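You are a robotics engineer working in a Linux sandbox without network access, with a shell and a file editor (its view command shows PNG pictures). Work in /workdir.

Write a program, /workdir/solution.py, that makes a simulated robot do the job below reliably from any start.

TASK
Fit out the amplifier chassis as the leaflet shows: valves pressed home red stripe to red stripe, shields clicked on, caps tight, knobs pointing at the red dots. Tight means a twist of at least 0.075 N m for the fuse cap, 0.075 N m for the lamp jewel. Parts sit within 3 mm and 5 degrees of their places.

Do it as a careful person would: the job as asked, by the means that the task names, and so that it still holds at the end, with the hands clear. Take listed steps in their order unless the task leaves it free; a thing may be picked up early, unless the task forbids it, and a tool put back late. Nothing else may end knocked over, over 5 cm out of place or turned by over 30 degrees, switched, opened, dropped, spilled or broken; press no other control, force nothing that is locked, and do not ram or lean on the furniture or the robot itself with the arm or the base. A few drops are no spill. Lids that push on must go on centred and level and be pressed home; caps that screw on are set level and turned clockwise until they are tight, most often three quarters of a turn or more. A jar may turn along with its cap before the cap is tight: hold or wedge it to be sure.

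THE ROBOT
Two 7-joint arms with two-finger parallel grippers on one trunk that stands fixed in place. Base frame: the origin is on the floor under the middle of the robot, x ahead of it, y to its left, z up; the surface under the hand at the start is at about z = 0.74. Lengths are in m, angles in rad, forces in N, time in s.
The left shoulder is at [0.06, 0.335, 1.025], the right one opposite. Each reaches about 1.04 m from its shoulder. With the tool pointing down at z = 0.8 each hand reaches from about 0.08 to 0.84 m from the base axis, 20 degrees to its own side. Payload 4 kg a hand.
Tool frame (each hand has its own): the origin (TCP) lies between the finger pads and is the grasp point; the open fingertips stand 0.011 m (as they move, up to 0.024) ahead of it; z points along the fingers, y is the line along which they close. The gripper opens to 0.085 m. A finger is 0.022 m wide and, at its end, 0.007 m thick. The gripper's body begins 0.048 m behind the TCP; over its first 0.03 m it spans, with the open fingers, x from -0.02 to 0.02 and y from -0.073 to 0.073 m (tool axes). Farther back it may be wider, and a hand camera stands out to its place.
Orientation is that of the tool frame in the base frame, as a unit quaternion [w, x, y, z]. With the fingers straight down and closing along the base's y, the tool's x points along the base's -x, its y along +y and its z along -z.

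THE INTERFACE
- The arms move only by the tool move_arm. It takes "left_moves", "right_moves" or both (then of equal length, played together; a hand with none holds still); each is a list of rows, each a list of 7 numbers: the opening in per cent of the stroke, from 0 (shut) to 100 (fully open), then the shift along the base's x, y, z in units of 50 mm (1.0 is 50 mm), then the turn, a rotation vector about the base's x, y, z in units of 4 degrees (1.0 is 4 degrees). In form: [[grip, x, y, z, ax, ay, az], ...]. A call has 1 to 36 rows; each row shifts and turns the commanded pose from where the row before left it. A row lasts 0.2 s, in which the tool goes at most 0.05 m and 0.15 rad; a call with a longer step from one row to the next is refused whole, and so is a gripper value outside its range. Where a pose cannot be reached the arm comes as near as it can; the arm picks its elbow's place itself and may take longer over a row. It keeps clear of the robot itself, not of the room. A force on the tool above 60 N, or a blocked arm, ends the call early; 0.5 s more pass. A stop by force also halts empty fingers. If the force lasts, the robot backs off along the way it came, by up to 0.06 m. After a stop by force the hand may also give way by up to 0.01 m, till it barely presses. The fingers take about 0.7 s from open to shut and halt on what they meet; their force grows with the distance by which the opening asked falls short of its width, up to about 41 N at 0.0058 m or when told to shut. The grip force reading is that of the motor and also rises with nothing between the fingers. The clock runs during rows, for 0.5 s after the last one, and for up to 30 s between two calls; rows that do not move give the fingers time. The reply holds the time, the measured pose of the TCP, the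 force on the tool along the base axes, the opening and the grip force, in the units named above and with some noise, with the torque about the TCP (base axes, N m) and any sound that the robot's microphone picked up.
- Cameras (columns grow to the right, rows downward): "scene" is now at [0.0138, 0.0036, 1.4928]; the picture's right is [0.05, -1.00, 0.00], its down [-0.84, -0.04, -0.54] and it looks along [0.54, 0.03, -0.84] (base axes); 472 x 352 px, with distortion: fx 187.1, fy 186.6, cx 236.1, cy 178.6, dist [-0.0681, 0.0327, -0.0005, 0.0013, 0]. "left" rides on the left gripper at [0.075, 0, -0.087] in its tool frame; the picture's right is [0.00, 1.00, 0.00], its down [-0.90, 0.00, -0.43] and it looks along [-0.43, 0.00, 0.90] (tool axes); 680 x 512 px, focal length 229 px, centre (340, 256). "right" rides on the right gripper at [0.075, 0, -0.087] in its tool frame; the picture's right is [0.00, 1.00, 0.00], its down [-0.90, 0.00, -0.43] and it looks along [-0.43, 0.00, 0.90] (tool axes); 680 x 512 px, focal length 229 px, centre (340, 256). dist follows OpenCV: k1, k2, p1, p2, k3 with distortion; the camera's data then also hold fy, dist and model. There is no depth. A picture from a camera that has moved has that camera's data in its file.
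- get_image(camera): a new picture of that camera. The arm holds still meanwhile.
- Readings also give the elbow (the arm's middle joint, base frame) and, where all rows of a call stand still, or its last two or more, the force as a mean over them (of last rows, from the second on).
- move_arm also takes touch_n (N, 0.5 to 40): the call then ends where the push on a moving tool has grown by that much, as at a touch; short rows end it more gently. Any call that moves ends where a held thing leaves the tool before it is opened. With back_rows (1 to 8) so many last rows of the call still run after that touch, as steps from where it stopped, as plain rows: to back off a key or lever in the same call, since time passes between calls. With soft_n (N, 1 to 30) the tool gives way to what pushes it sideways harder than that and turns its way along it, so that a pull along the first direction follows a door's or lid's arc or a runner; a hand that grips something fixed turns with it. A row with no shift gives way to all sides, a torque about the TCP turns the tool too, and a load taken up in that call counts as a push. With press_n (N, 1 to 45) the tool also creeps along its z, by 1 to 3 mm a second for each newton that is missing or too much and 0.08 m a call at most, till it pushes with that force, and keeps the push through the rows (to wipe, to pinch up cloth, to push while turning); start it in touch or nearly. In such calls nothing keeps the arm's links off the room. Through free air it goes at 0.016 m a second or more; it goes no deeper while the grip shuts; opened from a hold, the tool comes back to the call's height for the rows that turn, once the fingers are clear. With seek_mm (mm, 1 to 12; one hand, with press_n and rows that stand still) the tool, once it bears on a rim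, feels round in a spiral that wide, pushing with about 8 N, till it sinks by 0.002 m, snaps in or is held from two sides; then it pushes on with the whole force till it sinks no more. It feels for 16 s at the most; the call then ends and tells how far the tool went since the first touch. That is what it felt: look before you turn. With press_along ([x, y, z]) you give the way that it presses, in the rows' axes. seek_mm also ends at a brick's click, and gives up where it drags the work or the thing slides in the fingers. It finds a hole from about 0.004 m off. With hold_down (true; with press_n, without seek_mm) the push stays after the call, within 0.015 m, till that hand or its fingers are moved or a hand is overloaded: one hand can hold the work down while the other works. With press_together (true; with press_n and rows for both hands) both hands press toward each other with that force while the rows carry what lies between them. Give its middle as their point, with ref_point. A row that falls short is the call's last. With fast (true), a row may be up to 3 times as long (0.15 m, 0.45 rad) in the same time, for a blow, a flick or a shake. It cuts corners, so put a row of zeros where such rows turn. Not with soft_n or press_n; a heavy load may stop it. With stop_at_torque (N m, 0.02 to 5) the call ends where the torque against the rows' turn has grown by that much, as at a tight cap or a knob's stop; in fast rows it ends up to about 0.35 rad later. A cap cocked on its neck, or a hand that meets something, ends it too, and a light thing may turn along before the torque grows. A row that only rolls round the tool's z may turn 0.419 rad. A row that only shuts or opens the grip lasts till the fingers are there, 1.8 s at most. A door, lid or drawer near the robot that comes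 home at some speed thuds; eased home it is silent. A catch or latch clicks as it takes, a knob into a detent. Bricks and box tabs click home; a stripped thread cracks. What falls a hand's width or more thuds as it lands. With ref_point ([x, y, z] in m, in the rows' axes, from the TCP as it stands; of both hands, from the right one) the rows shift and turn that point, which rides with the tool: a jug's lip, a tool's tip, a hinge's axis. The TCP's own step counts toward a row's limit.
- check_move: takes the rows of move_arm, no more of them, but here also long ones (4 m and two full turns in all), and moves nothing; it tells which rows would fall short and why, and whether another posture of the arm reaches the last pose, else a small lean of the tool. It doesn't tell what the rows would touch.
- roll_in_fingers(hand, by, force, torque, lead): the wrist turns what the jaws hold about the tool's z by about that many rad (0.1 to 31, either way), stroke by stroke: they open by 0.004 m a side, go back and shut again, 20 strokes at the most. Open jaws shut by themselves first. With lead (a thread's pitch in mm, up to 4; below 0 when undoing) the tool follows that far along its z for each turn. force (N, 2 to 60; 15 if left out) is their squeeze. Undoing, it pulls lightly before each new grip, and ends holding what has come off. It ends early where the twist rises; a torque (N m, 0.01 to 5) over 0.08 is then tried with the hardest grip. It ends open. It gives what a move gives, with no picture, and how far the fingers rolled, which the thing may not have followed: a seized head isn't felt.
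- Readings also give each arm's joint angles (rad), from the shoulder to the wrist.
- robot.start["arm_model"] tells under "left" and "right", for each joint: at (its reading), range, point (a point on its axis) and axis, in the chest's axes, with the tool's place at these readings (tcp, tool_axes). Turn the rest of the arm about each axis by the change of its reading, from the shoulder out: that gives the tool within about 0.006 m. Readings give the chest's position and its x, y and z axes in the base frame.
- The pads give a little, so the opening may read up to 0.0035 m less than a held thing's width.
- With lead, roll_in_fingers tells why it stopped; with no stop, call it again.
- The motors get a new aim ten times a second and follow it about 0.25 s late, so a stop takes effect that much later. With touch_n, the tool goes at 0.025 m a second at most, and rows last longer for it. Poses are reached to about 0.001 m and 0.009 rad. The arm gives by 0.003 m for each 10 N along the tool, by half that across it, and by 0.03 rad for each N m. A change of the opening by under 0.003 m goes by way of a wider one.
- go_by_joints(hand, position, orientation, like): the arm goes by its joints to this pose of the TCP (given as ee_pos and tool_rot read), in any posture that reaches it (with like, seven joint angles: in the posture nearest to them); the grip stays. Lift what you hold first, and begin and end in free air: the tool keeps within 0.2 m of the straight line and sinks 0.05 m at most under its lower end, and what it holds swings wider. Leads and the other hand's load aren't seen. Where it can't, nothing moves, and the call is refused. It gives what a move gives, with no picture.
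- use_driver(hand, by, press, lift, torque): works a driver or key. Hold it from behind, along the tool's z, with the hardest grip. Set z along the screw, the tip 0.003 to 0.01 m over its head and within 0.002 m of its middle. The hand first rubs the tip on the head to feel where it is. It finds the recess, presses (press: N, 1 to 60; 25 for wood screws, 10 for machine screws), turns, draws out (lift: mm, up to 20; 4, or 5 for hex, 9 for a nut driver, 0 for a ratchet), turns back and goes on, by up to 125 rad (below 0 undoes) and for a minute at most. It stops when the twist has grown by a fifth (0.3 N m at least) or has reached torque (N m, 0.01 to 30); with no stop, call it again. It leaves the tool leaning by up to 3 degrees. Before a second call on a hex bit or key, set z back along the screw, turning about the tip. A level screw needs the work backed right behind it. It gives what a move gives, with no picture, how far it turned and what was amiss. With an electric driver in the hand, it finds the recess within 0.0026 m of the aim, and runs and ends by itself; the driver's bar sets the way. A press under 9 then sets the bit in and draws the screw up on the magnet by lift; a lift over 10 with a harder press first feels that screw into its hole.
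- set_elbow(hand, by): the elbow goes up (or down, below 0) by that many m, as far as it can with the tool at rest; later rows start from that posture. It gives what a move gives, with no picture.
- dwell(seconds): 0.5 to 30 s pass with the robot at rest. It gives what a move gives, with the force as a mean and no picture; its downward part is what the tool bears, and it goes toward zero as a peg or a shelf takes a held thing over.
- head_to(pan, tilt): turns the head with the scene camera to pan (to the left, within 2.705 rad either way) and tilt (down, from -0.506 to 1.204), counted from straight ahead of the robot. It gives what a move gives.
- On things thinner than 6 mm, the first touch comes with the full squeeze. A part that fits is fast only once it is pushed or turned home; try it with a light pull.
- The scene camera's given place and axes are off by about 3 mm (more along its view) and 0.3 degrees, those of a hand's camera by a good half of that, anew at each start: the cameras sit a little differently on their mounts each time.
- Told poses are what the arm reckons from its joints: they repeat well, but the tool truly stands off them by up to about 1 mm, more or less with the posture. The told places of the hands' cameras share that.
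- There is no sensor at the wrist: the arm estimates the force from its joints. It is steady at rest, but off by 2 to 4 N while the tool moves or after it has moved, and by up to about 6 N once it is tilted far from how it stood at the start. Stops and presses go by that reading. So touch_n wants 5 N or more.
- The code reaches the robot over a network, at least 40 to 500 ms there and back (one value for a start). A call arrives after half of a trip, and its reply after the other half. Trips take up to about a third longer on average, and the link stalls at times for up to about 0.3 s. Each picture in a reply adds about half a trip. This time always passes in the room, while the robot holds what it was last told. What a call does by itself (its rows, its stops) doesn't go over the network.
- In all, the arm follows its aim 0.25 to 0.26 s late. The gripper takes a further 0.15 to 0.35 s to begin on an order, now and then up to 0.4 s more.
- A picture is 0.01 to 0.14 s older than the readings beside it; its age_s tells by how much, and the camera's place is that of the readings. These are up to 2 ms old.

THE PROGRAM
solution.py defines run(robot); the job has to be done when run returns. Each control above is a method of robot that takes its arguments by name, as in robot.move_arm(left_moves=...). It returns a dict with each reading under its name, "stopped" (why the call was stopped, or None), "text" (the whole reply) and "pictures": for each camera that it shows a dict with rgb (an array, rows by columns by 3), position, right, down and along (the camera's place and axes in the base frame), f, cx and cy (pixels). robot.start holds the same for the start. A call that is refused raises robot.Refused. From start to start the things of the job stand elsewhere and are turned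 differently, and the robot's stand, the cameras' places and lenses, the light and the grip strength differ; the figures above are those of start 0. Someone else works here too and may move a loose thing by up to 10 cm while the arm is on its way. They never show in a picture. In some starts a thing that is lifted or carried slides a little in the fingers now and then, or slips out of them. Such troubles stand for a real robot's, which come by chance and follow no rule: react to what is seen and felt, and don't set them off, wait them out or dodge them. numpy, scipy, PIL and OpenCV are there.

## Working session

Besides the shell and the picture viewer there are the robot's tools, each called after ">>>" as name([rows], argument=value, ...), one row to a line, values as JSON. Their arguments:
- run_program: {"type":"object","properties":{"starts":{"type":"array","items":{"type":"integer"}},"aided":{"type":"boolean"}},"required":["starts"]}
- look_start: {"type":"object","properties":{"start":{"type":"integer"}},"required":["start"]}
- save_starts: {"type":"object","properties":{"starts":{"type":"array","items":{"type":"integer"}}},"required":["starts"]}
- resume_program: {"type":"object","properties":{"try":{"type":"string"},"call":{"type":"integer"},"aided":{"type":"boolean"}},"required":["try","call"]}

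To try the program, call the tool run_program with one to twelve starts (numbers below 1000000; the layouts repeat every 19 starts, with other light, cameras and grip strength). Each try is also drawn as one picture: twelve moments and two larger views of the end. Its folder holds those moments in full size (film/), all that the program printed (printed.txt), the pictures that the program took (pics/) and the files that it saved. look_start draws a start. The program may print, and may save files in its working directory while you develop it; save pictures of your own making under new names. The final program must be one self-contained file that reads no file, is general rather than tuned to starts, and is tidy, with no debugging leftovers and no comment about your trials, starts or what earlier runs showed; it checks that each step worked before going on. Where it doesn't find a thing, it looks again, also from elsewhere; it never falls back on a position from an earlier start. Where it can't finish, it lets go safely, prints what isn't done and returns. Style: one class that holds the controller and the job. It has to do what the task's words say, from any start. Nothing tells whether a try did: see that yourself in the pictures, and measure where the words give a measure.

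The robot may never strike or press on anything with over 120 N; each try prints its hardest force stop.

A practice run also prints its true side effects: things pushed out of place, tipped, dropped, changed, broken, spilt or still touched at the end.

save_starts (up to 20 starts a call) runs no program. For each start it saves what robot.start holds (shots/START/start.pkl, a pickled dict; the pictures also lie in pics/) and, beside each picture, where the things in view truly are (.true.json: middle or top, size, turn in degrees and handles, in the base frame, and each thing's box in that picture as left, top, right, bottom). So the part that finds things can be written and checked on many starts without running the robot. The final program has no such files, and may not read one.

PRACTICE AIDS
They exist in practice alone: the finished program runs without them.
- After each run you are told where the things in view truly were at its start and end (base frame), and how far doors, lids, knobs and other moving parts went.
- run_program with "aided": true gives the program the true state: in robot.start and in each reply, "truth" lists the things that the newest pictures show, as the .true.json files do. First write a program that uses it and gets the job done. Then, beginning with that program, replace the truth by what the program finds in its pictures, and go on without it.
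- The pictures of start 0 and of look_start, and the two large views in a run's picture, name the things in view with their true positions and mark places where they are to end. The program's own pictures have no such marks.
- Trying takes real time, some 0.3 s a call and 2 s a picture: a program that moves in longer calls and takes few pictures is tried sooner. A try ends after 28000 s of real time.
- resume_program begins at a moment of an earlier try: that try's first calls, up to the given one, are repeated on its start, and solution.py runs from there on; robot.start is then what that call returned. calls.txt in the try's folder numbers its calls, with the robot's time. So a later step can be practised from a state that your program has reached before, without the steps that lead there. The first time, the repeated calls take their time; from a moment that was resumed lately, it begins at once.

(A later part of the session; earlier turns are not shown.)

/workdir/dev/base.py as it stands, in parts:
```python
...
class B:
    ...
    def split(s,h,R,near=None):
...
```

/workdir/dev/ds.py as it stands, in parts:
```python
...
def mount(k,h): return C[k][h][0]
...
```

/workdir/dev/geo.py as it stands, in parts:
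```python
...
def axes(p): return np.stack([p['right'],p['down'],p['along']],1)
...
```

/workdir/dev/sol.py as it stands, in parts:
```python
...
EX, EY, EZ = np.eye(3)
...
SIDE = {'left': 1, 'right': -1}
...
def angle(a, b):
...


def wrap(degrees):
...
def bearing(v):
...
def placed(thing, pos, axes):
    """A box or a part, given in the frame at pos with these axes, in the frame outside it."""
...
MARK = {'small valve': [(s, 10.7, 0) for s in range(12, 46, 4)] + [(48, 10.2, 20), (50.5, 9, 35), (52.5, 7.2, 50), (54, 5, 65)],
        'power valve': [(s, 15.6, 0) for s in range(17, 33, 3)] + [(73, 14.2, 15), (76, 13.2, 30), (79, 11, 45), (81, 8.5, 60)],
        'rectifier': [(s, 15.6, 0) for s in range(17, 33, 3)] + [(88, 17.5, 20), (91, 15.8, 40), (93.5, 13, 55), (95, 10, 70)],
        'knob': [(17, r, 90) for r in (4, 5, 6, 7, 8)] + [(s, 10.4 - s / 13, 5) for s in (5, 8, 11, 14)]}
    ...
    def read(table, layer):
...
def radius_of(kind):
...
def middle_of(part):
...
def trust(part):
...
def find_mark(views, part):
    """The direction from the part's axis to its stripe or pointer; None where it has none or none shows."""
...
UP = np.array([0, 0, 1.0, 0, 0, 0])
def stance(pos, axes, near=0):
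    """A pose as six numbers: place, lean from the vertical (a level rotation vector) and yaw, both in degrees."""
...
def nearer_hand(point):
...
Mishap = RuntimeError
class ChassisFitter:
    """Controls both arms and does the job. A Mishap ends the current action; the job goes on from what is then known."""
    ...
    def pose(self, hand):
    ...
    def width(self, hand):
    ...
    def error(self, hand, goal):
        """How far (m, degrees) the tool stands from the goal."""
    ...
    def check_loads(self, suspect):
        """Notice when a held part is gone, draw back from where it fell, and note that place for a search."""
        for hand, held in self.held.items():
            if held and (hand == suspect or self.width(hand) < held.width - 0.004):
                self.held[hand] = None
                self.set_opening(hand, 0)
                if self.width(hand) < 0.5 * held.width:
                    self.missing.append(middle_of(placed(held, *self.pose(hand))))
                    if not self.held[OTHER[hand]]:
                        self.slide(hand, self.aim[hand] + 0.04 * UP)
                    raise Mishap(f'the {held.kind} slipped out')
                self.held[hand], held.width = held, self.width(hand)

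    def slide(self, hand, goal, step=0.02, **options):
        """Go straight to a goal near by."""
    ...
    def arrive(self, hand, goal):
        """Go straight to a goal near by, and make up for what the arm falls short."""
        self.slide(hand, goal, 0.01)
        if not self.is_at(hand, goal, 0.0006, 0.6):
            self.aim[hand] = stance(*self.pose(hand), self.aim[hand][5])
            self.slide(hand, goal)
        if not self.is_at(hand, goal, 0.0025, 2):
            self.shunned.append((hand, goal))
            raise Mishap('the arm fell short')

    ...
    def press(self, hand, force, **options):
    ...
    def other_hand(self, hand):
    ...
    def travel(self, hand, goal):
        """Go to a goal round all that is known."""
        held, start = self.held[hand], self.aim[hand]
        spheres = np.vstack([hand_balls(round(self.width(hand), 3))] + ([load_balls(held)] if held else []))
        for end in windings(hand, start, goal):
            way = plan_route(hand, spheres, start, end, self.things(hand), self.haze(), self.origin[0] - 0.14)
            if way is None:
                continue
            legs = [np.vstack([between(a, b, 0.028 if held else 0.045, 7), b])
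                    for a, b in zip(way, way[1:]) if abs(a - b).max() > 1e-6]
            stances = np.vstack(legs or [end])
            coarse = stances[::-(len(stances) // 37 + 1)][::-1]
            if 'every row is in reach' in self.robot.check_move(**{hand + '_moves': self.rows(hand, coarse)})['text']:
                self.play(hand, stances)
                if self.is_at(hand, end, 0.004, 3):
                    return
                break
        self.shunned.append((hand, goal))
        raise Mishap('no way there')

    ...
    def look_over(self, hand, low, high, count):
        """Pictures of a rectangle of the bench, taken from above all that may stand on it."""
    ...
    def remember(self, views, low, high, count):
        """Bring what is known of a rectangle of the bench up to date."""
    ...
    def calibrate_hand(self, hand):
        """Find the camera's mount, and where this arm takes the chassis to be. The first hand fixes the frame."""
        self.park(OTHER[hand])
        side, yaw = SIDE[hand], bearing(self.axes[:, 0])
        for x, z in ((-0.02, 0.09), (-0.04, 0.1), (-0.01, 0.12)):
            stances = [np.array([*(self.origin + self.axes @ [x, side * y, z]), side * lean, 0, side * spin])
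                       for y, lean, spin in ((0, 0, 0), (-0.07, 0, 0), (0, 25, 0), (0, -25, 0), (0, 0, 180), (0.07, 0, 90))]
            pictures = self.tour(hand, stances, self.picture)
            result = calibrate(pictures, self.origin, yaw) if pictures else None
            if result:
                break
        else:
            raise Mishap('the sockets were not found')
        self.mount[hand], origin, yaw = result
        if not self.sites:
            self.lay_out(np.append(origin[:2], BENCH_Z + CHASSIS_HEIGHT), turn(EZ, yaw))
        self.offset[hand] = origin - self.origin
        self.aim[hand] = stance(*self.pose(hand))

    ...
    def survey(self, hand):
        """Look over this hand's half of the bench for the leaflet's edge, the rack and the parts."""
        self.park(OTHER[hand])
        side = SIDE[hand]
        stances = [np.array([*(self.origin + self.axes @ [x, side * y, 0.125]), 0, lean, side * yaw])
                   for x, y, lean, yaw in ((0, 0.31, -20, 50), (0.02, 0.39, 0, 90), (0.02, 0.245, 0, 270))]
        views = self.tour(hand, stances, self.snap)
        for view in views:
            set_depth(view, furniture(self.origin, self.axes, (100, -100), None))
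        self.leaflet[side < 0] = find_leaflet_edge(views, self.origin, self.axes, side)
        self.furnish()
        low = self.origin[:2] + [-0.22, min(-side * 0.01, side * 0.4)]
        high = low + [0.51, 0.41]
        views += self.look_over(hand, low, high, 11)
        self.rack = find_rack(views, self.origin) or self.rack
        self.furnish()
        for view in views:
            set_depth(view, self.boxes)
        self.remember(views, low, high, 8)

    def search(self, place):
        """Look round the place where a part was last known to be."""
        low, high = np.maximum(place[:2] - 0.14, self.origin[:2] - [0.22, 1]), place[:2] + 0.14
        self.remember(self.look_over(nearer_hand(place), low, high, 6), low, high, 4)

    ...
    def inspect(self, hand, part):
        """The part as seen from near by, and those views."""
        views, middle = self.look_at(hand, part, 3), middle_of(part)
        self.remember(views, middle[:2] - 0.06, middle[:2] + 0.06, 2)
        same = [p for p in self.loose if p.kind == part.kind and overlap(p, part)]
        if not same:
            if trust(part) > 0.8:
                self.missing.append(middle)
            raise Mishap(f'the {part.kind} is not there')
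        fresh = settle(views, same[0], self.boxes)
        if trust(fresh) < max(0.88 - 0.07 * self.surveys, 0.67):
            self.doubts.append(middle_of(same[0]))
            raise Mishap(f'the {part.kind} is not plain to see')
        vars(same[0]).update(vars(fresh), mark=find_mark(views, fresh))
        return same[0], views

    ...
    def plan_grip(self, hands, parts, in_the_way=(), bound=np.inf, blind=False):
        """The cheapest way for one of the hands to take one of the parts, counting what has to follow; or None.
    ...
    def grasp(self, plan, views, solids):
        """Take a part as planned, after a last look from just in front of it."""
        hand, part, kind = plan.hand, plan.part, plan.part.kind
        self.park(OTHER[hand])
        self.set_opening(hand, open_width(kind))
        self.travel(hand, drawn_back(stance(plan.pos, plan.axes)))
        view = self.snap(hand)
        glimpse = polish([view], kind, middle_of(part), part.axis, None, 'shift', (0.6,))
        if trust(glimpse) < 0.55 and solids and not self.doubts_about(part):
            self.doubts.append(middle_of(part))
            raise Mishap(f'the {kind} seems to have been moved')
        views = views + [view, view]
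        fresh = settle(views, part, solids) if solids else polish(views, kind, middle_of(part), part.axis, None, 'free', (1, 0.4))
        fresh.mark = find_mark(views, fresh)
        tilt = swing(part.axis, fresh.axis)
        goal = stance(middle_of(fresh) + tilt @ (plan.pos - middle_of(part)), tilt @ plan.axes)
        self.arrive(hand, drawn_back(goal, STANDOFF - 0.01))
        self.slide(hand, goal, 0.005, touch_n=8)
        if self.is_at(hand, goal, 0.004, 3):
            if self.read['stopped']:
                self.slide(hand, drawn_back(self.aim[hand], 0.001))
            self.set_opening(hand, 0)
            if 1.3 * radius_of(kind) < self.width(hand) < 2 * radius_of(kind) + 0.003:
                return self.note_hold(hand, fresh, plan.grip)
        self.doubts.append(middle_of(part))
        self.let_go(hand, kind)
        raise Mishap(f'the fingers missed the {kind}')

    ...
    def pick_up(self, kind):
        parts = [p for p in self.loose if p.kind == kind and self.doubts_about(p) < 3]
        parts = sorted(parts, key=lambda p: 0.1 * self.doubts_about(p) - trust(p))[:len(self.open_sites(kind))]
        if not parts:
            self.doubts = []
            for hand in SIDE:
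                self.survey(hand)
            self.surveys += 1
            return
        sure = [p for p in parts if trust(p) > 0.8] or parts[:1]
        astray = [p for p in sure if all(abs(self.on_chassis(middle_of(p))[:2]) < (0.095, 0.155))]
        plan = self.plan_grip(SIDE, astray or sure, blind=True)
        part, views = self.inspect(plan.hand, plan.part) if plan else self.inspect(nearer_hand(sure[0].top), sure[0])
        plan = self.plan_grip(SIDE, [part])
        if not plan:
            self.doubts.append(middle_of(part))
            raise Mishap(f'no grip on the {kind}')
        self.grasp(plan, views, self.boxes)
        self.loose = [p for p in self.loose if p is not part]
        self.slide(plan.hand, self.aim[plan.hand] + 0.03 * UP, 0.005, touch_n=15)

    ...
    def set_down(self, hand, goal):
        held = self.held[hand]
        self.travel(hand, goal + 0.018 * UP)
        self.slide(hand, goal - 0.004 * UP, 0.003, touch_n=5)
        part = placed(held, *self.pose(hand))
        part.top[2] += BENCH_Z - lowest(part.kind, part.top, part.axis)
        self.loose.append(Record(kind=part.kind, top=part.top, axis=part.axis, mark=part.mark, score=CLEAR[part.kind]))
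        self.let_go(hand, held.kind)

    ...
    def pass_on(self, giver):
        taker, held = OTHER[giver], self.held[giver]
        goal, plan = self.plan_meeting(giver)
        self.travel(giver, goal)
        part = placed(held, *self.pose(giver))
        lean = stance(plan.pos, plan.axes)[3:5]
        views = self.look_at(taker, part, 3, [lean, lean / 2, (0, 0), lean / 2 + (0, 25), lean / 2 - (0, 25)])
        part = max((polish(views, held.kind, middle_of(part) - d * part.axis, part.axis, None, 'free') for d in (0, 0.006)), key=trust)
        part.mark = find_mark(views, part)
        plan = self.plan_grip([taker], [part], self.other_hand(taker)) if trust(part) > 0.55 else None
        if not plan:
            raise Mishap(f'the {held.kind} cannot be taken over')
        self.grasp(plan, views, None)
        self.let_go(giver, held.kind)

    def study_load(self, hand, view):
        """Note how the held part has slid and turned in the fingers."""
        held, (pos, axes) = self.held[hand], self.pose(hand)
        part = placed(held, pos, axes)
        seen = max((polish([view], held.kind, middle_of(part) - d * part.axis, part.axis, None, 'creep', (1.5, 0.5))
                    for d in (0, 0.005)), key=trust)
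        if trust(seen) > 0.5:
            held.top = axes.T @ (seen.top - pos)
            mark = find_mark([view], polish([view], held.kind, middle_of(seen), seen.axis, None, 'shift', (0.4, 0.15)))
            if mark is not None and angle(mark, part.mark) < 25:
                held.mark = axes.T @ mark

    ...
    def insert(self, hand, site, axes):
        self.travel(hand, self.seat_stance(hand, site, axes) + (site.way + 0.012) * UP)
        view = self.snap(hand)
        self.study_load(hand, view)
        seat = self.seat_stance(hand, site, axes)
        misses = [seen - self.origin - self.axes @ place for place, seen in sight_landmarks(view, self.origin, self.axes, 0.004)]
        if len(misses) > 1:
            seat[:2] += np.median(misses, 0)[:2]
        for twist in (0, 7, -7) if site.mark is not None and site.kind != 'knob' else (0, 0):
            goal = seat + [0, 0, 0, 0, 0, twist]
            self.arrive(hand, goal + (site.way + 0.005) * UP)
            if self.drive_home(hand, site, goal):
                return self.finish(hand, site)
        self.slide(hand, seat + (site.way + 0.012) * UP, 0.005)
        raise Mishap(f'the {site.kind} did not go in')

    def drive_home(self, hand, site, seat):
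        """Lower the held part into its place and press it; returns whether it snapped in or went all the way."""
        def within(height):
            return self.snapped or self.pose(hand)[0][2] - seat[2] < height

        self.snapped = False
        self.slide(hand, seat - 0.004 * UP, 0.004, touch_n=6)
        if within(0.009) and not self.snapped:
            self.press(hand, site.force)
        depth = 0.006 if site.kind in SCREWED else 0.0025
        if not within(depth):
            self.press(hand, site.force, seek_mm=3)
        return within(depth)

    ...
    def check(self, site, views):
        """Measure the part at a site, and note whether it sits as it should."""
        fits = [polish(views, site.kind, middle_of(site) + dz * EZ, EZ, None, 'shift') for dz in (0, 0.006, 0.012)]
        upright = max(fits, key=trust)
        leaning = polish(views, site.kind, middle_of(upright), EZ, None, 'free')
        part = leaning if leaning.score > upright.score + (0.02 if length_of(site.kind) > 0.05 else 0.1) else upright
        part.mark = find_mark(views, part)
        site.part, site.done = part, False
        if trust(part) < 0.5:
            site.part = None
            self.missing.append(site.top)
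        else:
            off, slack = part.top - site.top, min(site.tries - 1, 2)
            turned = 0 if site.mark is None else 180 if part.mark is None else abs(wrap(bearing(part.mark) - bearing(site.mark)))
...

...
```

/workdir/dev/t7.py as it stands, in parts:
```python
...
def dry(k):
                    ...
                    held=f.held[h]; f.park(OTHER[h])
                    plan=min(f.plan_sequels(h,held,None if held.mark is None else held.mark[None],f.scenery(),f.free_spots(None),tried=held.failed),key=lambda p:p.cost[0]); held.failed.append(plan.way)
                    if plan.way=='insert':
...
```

```bash
cd /workdir; cat > dev/build.sh <<'E'
#!/bin/sh
# build.sh        -> dev/sol.py (clean) and dev/sol_dev.py (with the #D log lines and dev/tail.py)
# build.sh dev|final -> also copies one of them to solution.py
cd /workdir; cat src/[a-z]_*.py | grep -v '^ *#D ' > dev/sol.py
(cat src/[a-z]_*.py | sed 's/^\( *\)#D /\1/'; cat dev/tail.py) > dev/sol_dev.py
[ "$1" = dev ] && cp dev/sol_dev.py solution.py
[ "$1" = final ] && cp dev/sol.py solution.py
python3 -c "import ast;ast.parse(open('dev/sol.py').read());ast.parse(open('dev/sol_dev.py').read())"
E
cat > dev/tail.py <<'E'


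# ---------------------------------------------------------------- dev only
import pickle, time, traceback, resource, builtins
np.set_printoptions(precision=1, suppress=True, linewidth=250)
TN = {'fuse': 'fuse', 'pilot bulb': 'bulb', 'fuse cap': 'fuse cap', 'lamp jewel': 'jewel', 'small valve': 'small valve', 'valve shield': 'shield',
      'power valve': 'power valve', 'rectifier valve': 'rectifier', 'amplifier knob': 'knob'}
DEV = Record(f=None, job=None, truth=[], n=0, t0=time.time(), call=0)


def log(*a):
    print0(f"{DEV.job.read['clock'] if DEV.job else 0:.0f}#{DEV.call}", *[f'{x:.2f}' if isinstance(x, (float, np.floating)) else x for x in a], file=DEV.f)


print0 = builtins.print


def print(*a):
    log('!!', *a)
    if 'fitted' in a[0] or 'not done' in a[0]:
        print0(*a)


def rel(p):
    return np.round((p - DEV.job.origin) * 1000).astype(int)


def vs(part):
    """part against the latest truth"""
    m = middle_of(part)
    s = f'{part.kind}@{rel(m)} tilt {angle(part.axis, EZ):.0f}' + (f' tr {trust(part):.2f}' if hasattr(part, 'score') else '')
    if part.kind in MARK:
        s += ' mark ' + ('None' if part.mark is None else f'{bearing(part.mark):.1f}')
    for truth in DEV.truth[::-1]:
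        T = [t for t in truth if TN.get(t['name']) == part.kind and np.linalg.norm(t['centre'] - m) < 0.02]
        if T:
            t = min(T, key=lambda t: np.linalg.norm(t['centre'] - m))
            s += f" |err {(m - t['centre']) * 1000} ttilt {t['tilt']}"
            if part.kind in MARK and part.mark is not None and t['tilt'] < 8:
                s += f" merr {wrap(bearing(part.mark) - t['yaw'] - (90 if part.kind == 'knob' else -90)):.1f}"
            break
    return s


def keep(name, **data):
    pickle.dump(data, open(f'{name}_{DEV.call}.pk', 'wb'))


def state():
    j = DEV.job
    return {k: v for k, v in vars(j).items() if k not in ('robot', 'read', 'floor')} | {'read': {k: v for k, v in j.read.items() if k not in ('pictures', 'arm_model')}}


class Proxy:
    def __init__(s, r):
        s.r, s.start, s.Refused = r, r.start, r.Refused

    def __getattr__(s, name):
        def call(**k):
            try:
                reply = getattr(s.r, name)(**k)
            except s.Refused as e:
                log('REFUSED', name, e)
                raise
            DEV.call += 1
            if name == 'get_image':
                DEV.truth = (DEV.truth + [reply.get('truth') or []])[-3:]
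                h = k['camera']
                if h in SIDE:
                    j = DEV.job
                    pickle.dump(dict(reply['pictures'][h], hand=h, pose=j.pose(h), width=j.width(h), mount=j.mount[h], offset=j.offset[h], truth=reply.get('truth'),
                                     other=j.other_hand(h), bench=j.bench_colour[h], held=j.held[h]), open(f'p{DEV.call}.pkl', 'wb'))
            elif name == 'check_move':
                if 'every row' not in reply['text']:
                    log('  check', reply['text'][:330])
            else:
                extra = [l for l in reply['text'].split('\n') if not l.startswith(('left_', 'right_', 'chest', 'head', 'clock', 'stopped')) and 'allow a turn' not in l and l]
                stop = reply['stopped'] or ''
                if extra or stop and 'as much as was asked' not in stop:
                    log('  >', name, {a: b for a, b in k.items() if 'moves' not in a and a not in ('press_along', 'hand')}, stop[:200], extra)
            return reply
        return call


def run(robot):
    DEV.f = open('log.txt', 'w', buffering=1)
    DEV.job = ChassisFitter(Proxy(robot))
    try:
        DEV.job.run()
    except Exception:
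        log(traceback.format_exc())
        print0('CRASH')
    log('END cpu', time.process_time(), 'real', time.time() - DEV.t0, 'MB', resource.getrusage(0).ru_maxrss // 1024)
E
python3 - <<'E'
p='/workdir/src/e_job.py'; s=open(p).read()
def after(anchor,line,n=1):
    global s
    assert s.count(anchor)==1,(anchor,s.count(anchor))
    i=s.index(anchor); b=s.rfind('\n',0,i)+1; e=s.index('\n',i)+1
    ind=len(s[b:e])-len(s[b:e].lstrip())
    s=s[:e]+' '*ind+'#D '+line+'\n'+s[e:]
def before(anchor,line):
    global s
    assert s.count(anchor)==1,(anchor,s.count(anchor))
    i=s.index(anchor); b=s.rfind('\n',0,i)+1; e=s.index('\n',i)+1
    ind=len(s[b:e])-len(s[b:e].lstrip())
    s=s[:b]+' '*ind+'#D '+line+'\n'+s[b:]
before("raise Mishap('no way there')","log('  noway', hand, rel(start[:3]), start[3:], '->', rel(goal[:3]), goal[3:], 'route' if way is not None else 'no route', np.array(self.error(hand, goal)) * [1000, 1]); keep('noway', goal=goal, hand=hand, **state())")
before("raise Mishap('the arm fell short')","log('  short', hand, rel(goal[:3]), goal[3:], np.array(self.error(hand, goal)) * [1000, 1])")
before("raise Mishap(f'the {held.kind} slipped out')","log('  SLIP at', rel(self.missing[-1]))")
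after("self.offset[hand] = origin - self.origin","log('calibrated', hand, len(pictures), self.mount[hand] * 1000, origin * 1000, yaw)")
before("        self.remember(views, low, high, 8)","log('survey', hand, len(views), self.leaflet, self.rack and rel(self.rack.centre))")
after("        self.remember(views, low, high, 8)","log('  ', *[f'{p.kind}{rel(middle_of(p))}{angle(p.axis, EZ):.0f}/{trust(p):.2f}' for p in self.loose if side * rel(p.top)[1] > -10]); keep('survey', **state())")
after("self.remember(self.look_over(nearer_hand(place)","log('search', rel(place), *[vs(p) for p in self.loose if np.linalg.norm(p.top - place) < 0.25 and trust(p) > 0.65 and p.kind == next(s.kind for s in self.sites if not s.done)]); keep('search', **state())")
after("vars(same[0]).update","log('seen', hand, vs(same[0]))")
before("raise Mishap(f'the {part.kind} is not plain to see')","log('unclear', hand, vs(fresh))")
before("hand, part, kind = plan.hand, plan.part, plan.part.kind","log('grasp', plan.hand, 'slant', plan.grip.slant, plan.way, plan.cost, stance(plan.pos, plan.axes)[3:]); keep('grasp', plan=plan, **state())")
after("fresh.mark = find_mark(views, fresh)","log('  glimpse', trust(glimpse), vs(fresh))")
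before("if 1.3 * radius_of(kind) < self.width(hand)","log('  shut', self.width(hand) * 1000, self.read[hand + '_grasp_force'], 'off', (self.pose(hand)[0] - goal[:3]) * 1000, 'F', self.read[hand + '_ft_force'])")
before("raise Mishap(f'no grip on the {kind}')","keep('nogrip', part=part, **state())")
after("held.failed.append(plan.way)","log('on', hand, plan.way, plan.cost[0], stance(plan.pos[0], plan.axes[0])[3:] if plan.way != 'pass' else ''); keep('on', plan=plan, **state())")
after("self.loose.append(Record(kind=part.kind","log('  down', vs(self.loose[-1]), 'above', (self.pose(hand)[0][2] - goal[2]) * 1000)")
after("        part.mark = find_mark(views, part)\n        plan = self","log('  in air', goal[3:], vs(part), 'moved', (part.top - placed(held, *self.pose(giver)).top) * 1000)") if 0 else None
before("plan = self.plan_grip([taker], [part], self.other_hand(taker))","log('  in air', goal[3:], vs(part), 'moved', (part.top - placed(held, *self.pose(giver)).top) * 1000)")
before("        if trust(seen) > 0.5:\n","log('  load', vs(part), '| slid', (part.top - seen.top) @ part.axis * 1000, 'tr', trust(seen))")
before("        if len(misses) > 1:\n","log('  hover', vs(placed(self.held[hand], *self.pose(hand))), 'marks', len(misses), np.median(misses, 0) * 1000 if misses else '')")
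after("self.slide(hand, seat - 0.004 * UP, 0.004, touch_n=6)","log('  touch', (self.pose(hand)[0] - seat[:3]) * 1000, self.snapped, self.read[hand + '_ft_force'])")
after("            self.press(hand, site.force)\n","log('  press', (self.pose(hand)[0] - seat[:3]) * 1000, self.snapped, self.read[hand + '_ft_force'])")
after("self.press(hand, site.force, seek_mm=3)","log('  seek', (self.pose(hand)[0] - seat[:3]) * 1000, self.snapped, self.read[hand + '_ft_force'])")
before("        if trust(part) < 0.5:\n","log('check', vs(part), 'off', (part.top - site.top) * 1000, 'lean gain', leaning.score - upright.score); keep('check', site=site, **state())")
open(p,'w').write(s)
E
sh dev/build.sh dev; grep -c "#D " src/e_job.py
```

```text
22
```

>>> run_program(starts=[0,4,5], aided=true)

```text
start 0: the program ran to its end; ended at 2114 s after 1389 calls; force stops 0; side effects: va knob1 is still touched; picture: runs/015_start0/film.png
truly, at the start (base frame, m): fuse middle [0.36, 0.288, 0.76], turned -96.0 degrees; pilot bulb middle [0.331, 0.006, 0.753], turned -172.0 degrees; fuse cap middle [0.329, -0.244, 0.749], turned -155.0 degrees; lamp jewel middle [0.387, -0.133, 0.751], turned 12.0 degrees; small valve middle [0.471, 0.223, 0.782], turned -131.0 degrees; small valve middle [0.419, 0.281, 0.782], turned -36.0 degrees; small valve middle [0.413, 0.23, 0.782], turned -76.0 degrees; valve shield middle [0.728, -0.268, 0.773], turned -94.0 degrees; valve shield middle [0.617, -0.303, 0.773], turned 28.0 degrees; valve shield middle [0.612, -0.249, 0.773], turned 105.0 degrees; power valve middle [0.65, 0.306, 0.781], turned -165.0 degrees; power valve middle [0.528, 0.217, 0.787], turned -151.0 degrees; rectifier valve middle [0.476, 0.275, 0.794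], turned -71.0 degrees; amplifier knob middle [0.489, -0.204, 0.748], turned -55.0 degrees; amplifier knob middle [0.534, -0.195, 0.748], turned -132.0 degrees; amplifier knob middle [0.422, -0.249, 0.748], turned -169.0 degrees
truly, at the end (base frame, m): fuse cap middle [0.457, -0.122, 0.823], turned -135.0 degrees; lamp jewel middle [0.457, -0.072, 0.818], turned 23.0 degrees; valve shield middle [0.515, 0.08, 0.83], turned 86.0 degrees; valve shield middle [0.515, 0.125, 0.83], turned -12.0 degrees; valve shield middle [0.515, 0.035, 0.83], turned -128.0 degrees; power valve middle [0.515, -0.068, 0.838], turned -90.0 degrees; power valve middle [0.515, -0.018, 0.838], turned -88.0 degrees; rectifier valve middle [0.515, -0.122, 0.845], turned -89.0 degrees; amplifier knob middle [0.457, 0.026, 0.807], turned -92.0 degrees; amplifier knob middle [0.533, -0.195, 0.778], turned -132.0 degrees; amplifier knob middle [0.457, 0.072, 0.807], turned -92.0 degrees; amplifier knob middle [0.457, 0.118, 0.807], turned -88.0 degrees; black thumb nut middle [0.554, -0.35, 0.745], turned -90.0 degrees; black thumb nut middle [0.61, -0.35, 0.745], turned -90.0 degrees; amplifier chassis middle [0.52, 0.0, 0.799], turned -90.0 degrees; brass gear middle [0.554, -0.405, 0.744], turned -90.0 degrees
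not done: knob

start 4: the program ran to its end; ended at 737 s after 620 calls; force stops 0; side effects: none; picture: runs/015_start4/film.png
truly, at the start (base frame, m): fuse middle [0.351, 0.277, 0.76], turned -92.0 degrees; pilot bulb middle [0.353, 0.34, 0.753], turned -61.0 degrees; fuse cap middle [0.455, -0.222, 0.749], turned 98.0 degrees; lamp jewel middle [0.339, -0.328, 0.751], turned 18.0 degrees; small valve middle [0.466, 0.222, 0.782], turned -127.0 degrees; small valve middle [0.448, 0.338, 0.769], turned -35.0 degrees; small valve middle [0.408, 0.224, 0.782], turned -72.0 degrees; valve shield middle [0.562, -0.217, 0.773], turned -88.0 degrees; valve shield middle [0.543, -0.303, 0.773], turned 48.0 degrees; valve shield middle [0.513, -0.195, 0.773], turned -114.0 degrees; power valve middle [0.526, 0.272, 0.787], turned -52.0 degrees; power valve middle [0.524, 0.22, 0.787], turned -147.0 degrees; rectifier valve middle [0.468, 0.274, 0.794], turned -67.0 degrees; amplifier knob middle [0.513, -0.25, 0.748], turned 91.0 degrees; amplifier knob middle [0.48, -0.288, 0.748], turned 1.0 degrees; amplifier knob middle [0.293, -0.179, 0.748], turned -179.0 degrees
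truly, at the end (base frame, m): fuse middle [0.351, 0.277, 0.76], turned -92.0 degrees; pilot bulb middle [0.407, -0.072, 0.81], turned 160.0 degrees; fuse cap middle [0.455, -0.222, 0.749], turned 98.0 degrees; lamp jewel middle [0.339, -0.328, 0.751], turned 18.0 degrees; small valve middle [0.466, 0.222, 0.782], turned -127.0 degrees; small valve middle [0.448, 0.338, 0.769], turned -35.0 degrees; small valve middle [0.408, 0.224, 0.782], turned -72.0 degrees; valve shield middle [0.562, -0.217, 0.773], turned -88.0 degrees; valve shield middle [0.543, -0.303, 0.773], turned 48.0 degrees; valve shield middle [0.513, -0.195, 0.773], turned -114.0 degrees; power valve middle [0.526, 0.272, 0.787], turned -52.0 degrees; power valve middle [0.524, 0.22, 0.787], turned -147.0 degrees; rectifier valve middle [0.468, 0.274, 0.794], turned -67.0 degrees; amplifier knob middle [0.513, -0.25, 0.748], turned 91.0 degrees; amplifier knob middle [0.48, -0.288, 0.748], turned 1.0 degrees; amplifier knob middle [0.293, -0.179, 0.748], turned -179.0 degrees
not done: fuse, jewel, fuse cap, small valve, shield, power valve, rectifier, knob

start 5: the program ran to its end; ended at 2371 s after 1486 calls; force stops 0; side effects: none; picture: runs/015_start5/film.png
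truly, at the start (base frame, m): fuse middle [0.391, 0.255, 0.76], turned -88.0 degrees; pilot bulb middle [0.32, 0.058, 0.753], turned 34.0 degrees; fuse cap middle [0.35, -0.116, 0.749], turned -40.0 degrees; lamp jewel middle [0.383, 0.109, 0.751], turned -14.0 degrees; small valve middle [0.509, 0.206, 0.782], turned -123.0 degrees; small valve middle [0.487, 0.352, 0.769], turned 36.0 degrees; small valve middle [0.451, 0.205, 0.782], turned -68.0 degrees; valve shield middle [0.694, -0.253, 0.773], turned 67.0 degrees; valve shield middle [0.627, -0.256, 0.773], turned -70.0 degrees; valve shield middle [0.574, -0.207, 0.773], turned -95.0 degrees; power valve middle [0.649, 0.253, 0.755], turned 82.0 degrees; power valve middle [0.567, 0.208, 0.787], turned -143.0 degrees; rectifier valve middle [0.727, 0.342, 0.757], turned -127.0 degrees; amplifier knob middle [0.507, -0.223, 0.748], turned -75.0 degrees; amplifier knob middle [0.403, -0.294, 0.748], turned 105.0 degrees; amplifier knob middle [0.459, -0.2, 0.748], turned 33.0 degrees
truly, at the end (base frame, m): fuse cap middle [0.457, -0.122, 0.823], turned 150.0 degrees; lamp jewel middle [0.457, -0.072, 0.818], turned -83.0 degrees; small valve middle [0.515, 0.035, 0.83], turned -92.0 degrees; small valve middle [0.515, 0.08, 0.83], turned -93.0 degrees; small valve middle [0.516, 0.125, 0.831], turned -89.0 degrees; valve shield middle [0.515, 0.08, 0.83], turned -124.0 degrees; valve shield middle [0.515, 0.125, 0.83], turned 60.0 degrees; valve shield middle [0.515, 0.035, 0.83], turned 4.0 degrees; power valve middle [0.515, -0.068, 0.838], turned -92.0 degrees; power valve middle [0.516, -0.018, 0.838], turned -90.0 degrees; rectifier valve middle [0.516, -0.122, 0.845], turned -85.0 degrees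; amplifier knob middle [0.457, -0.02, 0.807], turned -92.0 degrees; amplifier knob middle [0.457, 0.072, 0.807], turned -88.0 degrees; amplifier knob middle [0.457, 0.118, 0.807], turned -88.0 degrees; amplifier knob middle [0.457, 0.026, 0.807], turned -95.0 degrees; tuning button middle [0.377, -0.445, 0.744], turned -102.0 degrees
all parts are fitted
```

```bash
cd /workdir; wc -l runs/015_start*/log.txt; cut -c1-230 runs/015_start4/log.txt | head -60
```

```text
   478 runs/015_start0/log.txt
   237 runs/015_start4/log.txt
   317 runs/015_start5/log.txt
  1032 total
26#20 calibrated left 6 [-0.6  1.   3.2  1.7 -0.  -4.8] [464.5  -0.9 796.1] 0.07
81#62 survey left 14 [np.int64(214), -320] [-26 248 -46]
81#62    rectifier[  3 273  -2]0/1.02 small valve[-16 337 -27]0/0.96 small valve[-57 224 -14]0/0.94 power valve[ 59 220  -9]0/0.91 bulb[-112  339  -43]0/0.91 small valve[  2 222 -14]0/0.89 power valve[ 61 272  -9]0/0.87 fuse[-114 
113#82 calibrated right 6 [-0.9 -1.5 -1.8 -1.8 -2.8 -1.5] [465.1  -0.3 796.1] 0.07
162#124 survey right 14 [np.int64(214), np.int64(-206)] [-44 -52 -46]
162#124    thumb nut[  39 -350  -51]0/1.21 thumb nut[ -17 -350  -51]0/1.16 fuse cap[ -10 -222  -47]0/1.08 thumb nut[ -73 -350  -51]0/1.06 jewel[-125 -329  -45]0/1.04 thumb nut[  95 -350  -51]0/1.02 shield[  48 -195  -23]0/1.02 shi
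179#135 seen left bulb@[-112  340  -42] tilt 1 tr 0.97 |err [-0.5 -1.2  1.7] ttilt 0
179#135 grasp left slant 0 insert 1.39 [ -0.3  -0.8 -40. ]
190#139   glimpse 0.84 bulb@[-112  340  -42] tilt 1 tr 0.98 |err [-0.2 -1.1  1.9] ttilt 0
197#143   shut 9.90 37.60 off [ 0.3  0.  -0.2] F [-0.4, 0.0, 1.0]
199#144 on left insert 0.71 [   0.     0.1 -180. ]
206#147   load bulb@[-57 -72  36] tilt 0 tr 0.98 |err [-0.6 -0.5  0.9] ttilt 2 | slid 1.50 tr 0.26
206#147   hover bulb@[-57 -72  36] tilt 0 tr 0.98 |err [-0.6 -0.5  0.9] ttilt 2 marks 7 [-0.1 -0.1  0. ]
210#150   touch [ 0.2 -0.2 11.4] False [-1.0, 1.4, 1.8]
210#151   > move_arm {'press_n': 10, 'seek_mm': 3} stopped in row 6 (left hand): it sank and bears again, or is held from two sides; the commanded pose is now the measured one ['the left tool went since the first touch: [-0.0011, 
215#151   seek [-0.9  1.2  0.7] True [0.9, -1.4, -0.3]
226#161 check bulb@[-58 -72  14] tilt 0 tr 0.83 |err [-0.6 -1.4  0.2] ttilt 0 off [-0.2 -0.4  0.2] lean gain 0.02
250#172 unclear right fuse@[-113  277  -36] tilt 7 tr 0.63 |err [ 0.6 -0.9  0.4] ttilt 0
250#172 !! fuse: the fuse is not plain to see
260#181 unclear right fuse@[-114  277  -37] tilt 2 tr 0.71 |err [-0.8 -0.5 -0.4] ttilt 0
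260#181 !! fuse: the fuse is not plain to see
269#190 unclear right fuse@[-114  277  -37] tilt 4 tr 0.60 |err [-0.5 -1.3 -0.5] ttilt 0
269#190 !! fuse: the fuse is not plain to see
285#199 !! fuse: the fuse is not there
348#244 survey left 14 [np.int64(216), np.int64(-206)] [-26 248 -46]
348#244    small valve[  2 222 -14]0/0.99 power valve[ 60 221  -9]0/0.99 small valve[-56 223 -14]0/0.97 rectifier[  3 273  -2]0/0.97 small valve[-16 337 -27]0/0.91 power valve[ 62 272  -9]0/0.85 fuse[-114  277  -36]0/0.79 bulb[-44
401#288 survey right 14 [np.int64(216), np.int64(-206)] [-44 -52 -46]
401#288    thumb nut[  39 -350  -51]0/1.23 thumb nut[ -17 -350  -51]0/1.20 thumb nut[  95 -350  -51]0/1.13 thumb nut[ -73 -350  -51]0/1.12 shield[  48 -195  -23]0/1.08 fuse cap[ -10 -222  -47]0/1.05 knob[  15 -288  -48]0/1.05 shie
401#288   noway right [-130 -201  136] [ -0.1 -25.   -0.1] -> [-48 275  52] [  0.  -25.   -0.1] no route [490.7   0.2]
416#294 seen right fuse@[-123  278  -36] tilt 28 tr 0.82 |err [-9.5  0.2  0.7] ttilt 0
416#294 grasp left slant 0 insert 1.16 [  2.8  27.5 -45.8]
433#301 !! fuse: the fuse seems to have been moved
444#309   check left hand would fall short: row 26, 27 (row 26: joint 1 at its end (1 is at the shoulder); short by 0.005 m and 0.087 rad; another posture of the arm reaches the last pose)
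444#310   check left hand would fall short: row 7, 8, 9, 10, 11, 12, 13, 14, 15, 16, 17, 18, 19, 20, 21 (row 7: joint 1, 3, 7 at its end (1 is at the shoulder); short by 0.003 m and 0.105 rad; another posture of the arm reaches th
444#310   noway left [-93 270  17] [-25.    0.1 314.2] -> [-202  213  -11] [ 25.    0.  179.2] route [125.7 139.5]
444#310 unclear left fuse@[-114  279  -36] tilt 7 tr 0.73 |err [-0.6  1.   0.8] ttilt 0
444#310 !! fuse: the fuse is not plain to see
456#319 unclear left fuse@[-114  281  -35] tilt 12 tr 0.54 |err [-0.1  2.9  1.3] ttilt 0
456#319 !! fuse: the fuse is not plain to see
492#350   check left hand would fall short: row 7, 8, 9, 10, 11, 12 (row 7: joint 1 at its end (1 is at the shoulder); short by 0.01 m and 0.052 rad; another posture of the arm reaches the last pose)
492#351   check left hand would fall short: row 10, 11, 12, 13, 14, 15, 16, 17, 18, 19, 20, 21, 22, 23, 24, 25, 26 (row 10: joint 1, 7 at its end (1 is at the shoulder); short by 0.005 m and 0.122 rad; another posture of the arm r
492#351   noway left [ 36 163 102] [ -0.   25.  180.1] -> [-90  61  95] [ 25.   0. 135.] route [163.   52.1]
506#360 survey left 13 [np.int64(214), np.int64(-206)] [-26 248 -46]
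506#360    small valve[-16 337 -27]0/0.98 rectifier[  4 273  -2]0/0.93 small valve[  2 222 -14]0/0.93 small valve[-56 224 -14]0/0.89 fuse[-123  278  -36]28/0.82 power valve[ 61 272  -9]0/0.81 power valve[ 60 220  -9]0/0.75 bulb[-4
562#404 survey right 14 [np.int64(214), np.int64(-206)] [-44 -54 -46]
562#404    thumb nut[  39 -350  -51]0/1.24 thumb nut[  95 -350  -51]0/1.18 thumb nut[ -17 -350  -51]0/1.17 thumb nut[ -73 -350  -51]0/1.15 fuse cap[ -10 -222  -47]0/1.08 shield[  48 -195  -23]0/1.05 jewel[-125 -329  -45]0/1.04 shi
581#415 unclear left fuse@[-113  276  -35] tilt 6 tr 0.65 |err [ 0.2 -1.7  1.3] ttilt 0
581#415 !! fuse: the fuse is not plain to see
594#424 unclear left fuse@[-118  277  -35] tilt 14 tr 0.64 |err [-4.5 -1.   1.3] ttilt 0
594#424 !! fuse: the fuse is not plain to see
605#433 unclear left fuse@[-117  273  -35] tilt 18 tr 0.55 |err [-3.4 -4.8  1.4] ttilt 0
605#433 !! fuse: the fuse is not plain to see
640#461   check left hand would fall short: row 8, 9, 10, 11 (row 8: joint 1 at its end (1 is at the shoulder); short by 0.005 m and 0.017 rad; another posture of the arm reaches the last pose)
640#462   check left hand would fall short: row 13, 14, 15, 16, 17, 18, 19, 20, 21, 22, 23, 24, 25 (row 13: joint 1, 7 at its end (1 is at the shoulder); short by 0.006 m and 0.122 rad; another posture of the arm reaches the last 
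640#462   noway left [  5 271 131] [ -0.   -0.1 135.1] -> [-40  68 101] [25.  0. 90.] route [209.6  51.4]
640#463   check left hand would fall short: row 8, 9, 10, 11 (row 8: joint 1 at its end (1 is at the shoulder); short by 0.008 m and 0.035 rad; another posture of the arm reaches the last pose)
640#464   check left hand would fall short: row 13, 14, 15, 16, 17, 18, 19, 20, 21, 22, 23, 24, 25 (row 13: joint 1, 7 at its end (1 is at the shoulder); short by 0.008 m and 0.157 rad; another posture of the arm reaches the last 
640#464   noway left [  5 271 131] [ -0.   -0.1 135.1] -> [-120   68  101] [25.  0. 90.] route [239.8  51.4]
652#473 survey left 12 [np.int64(214), np.int64(-206)] [-26 248 -46]
652#473    small valve[-16 337 -27]0/0.98 rectifier[  4 273  -2]0/0.93 power valve[ 60 220  -9]0/0.92 small valve[-55 224 -14]0/0.90 small valve[  2 222 -14]0/0.89 power valve[ 61 272  -9]0/0.82 fuse[-114  277  -35]3/0.76 bulb[-44
```

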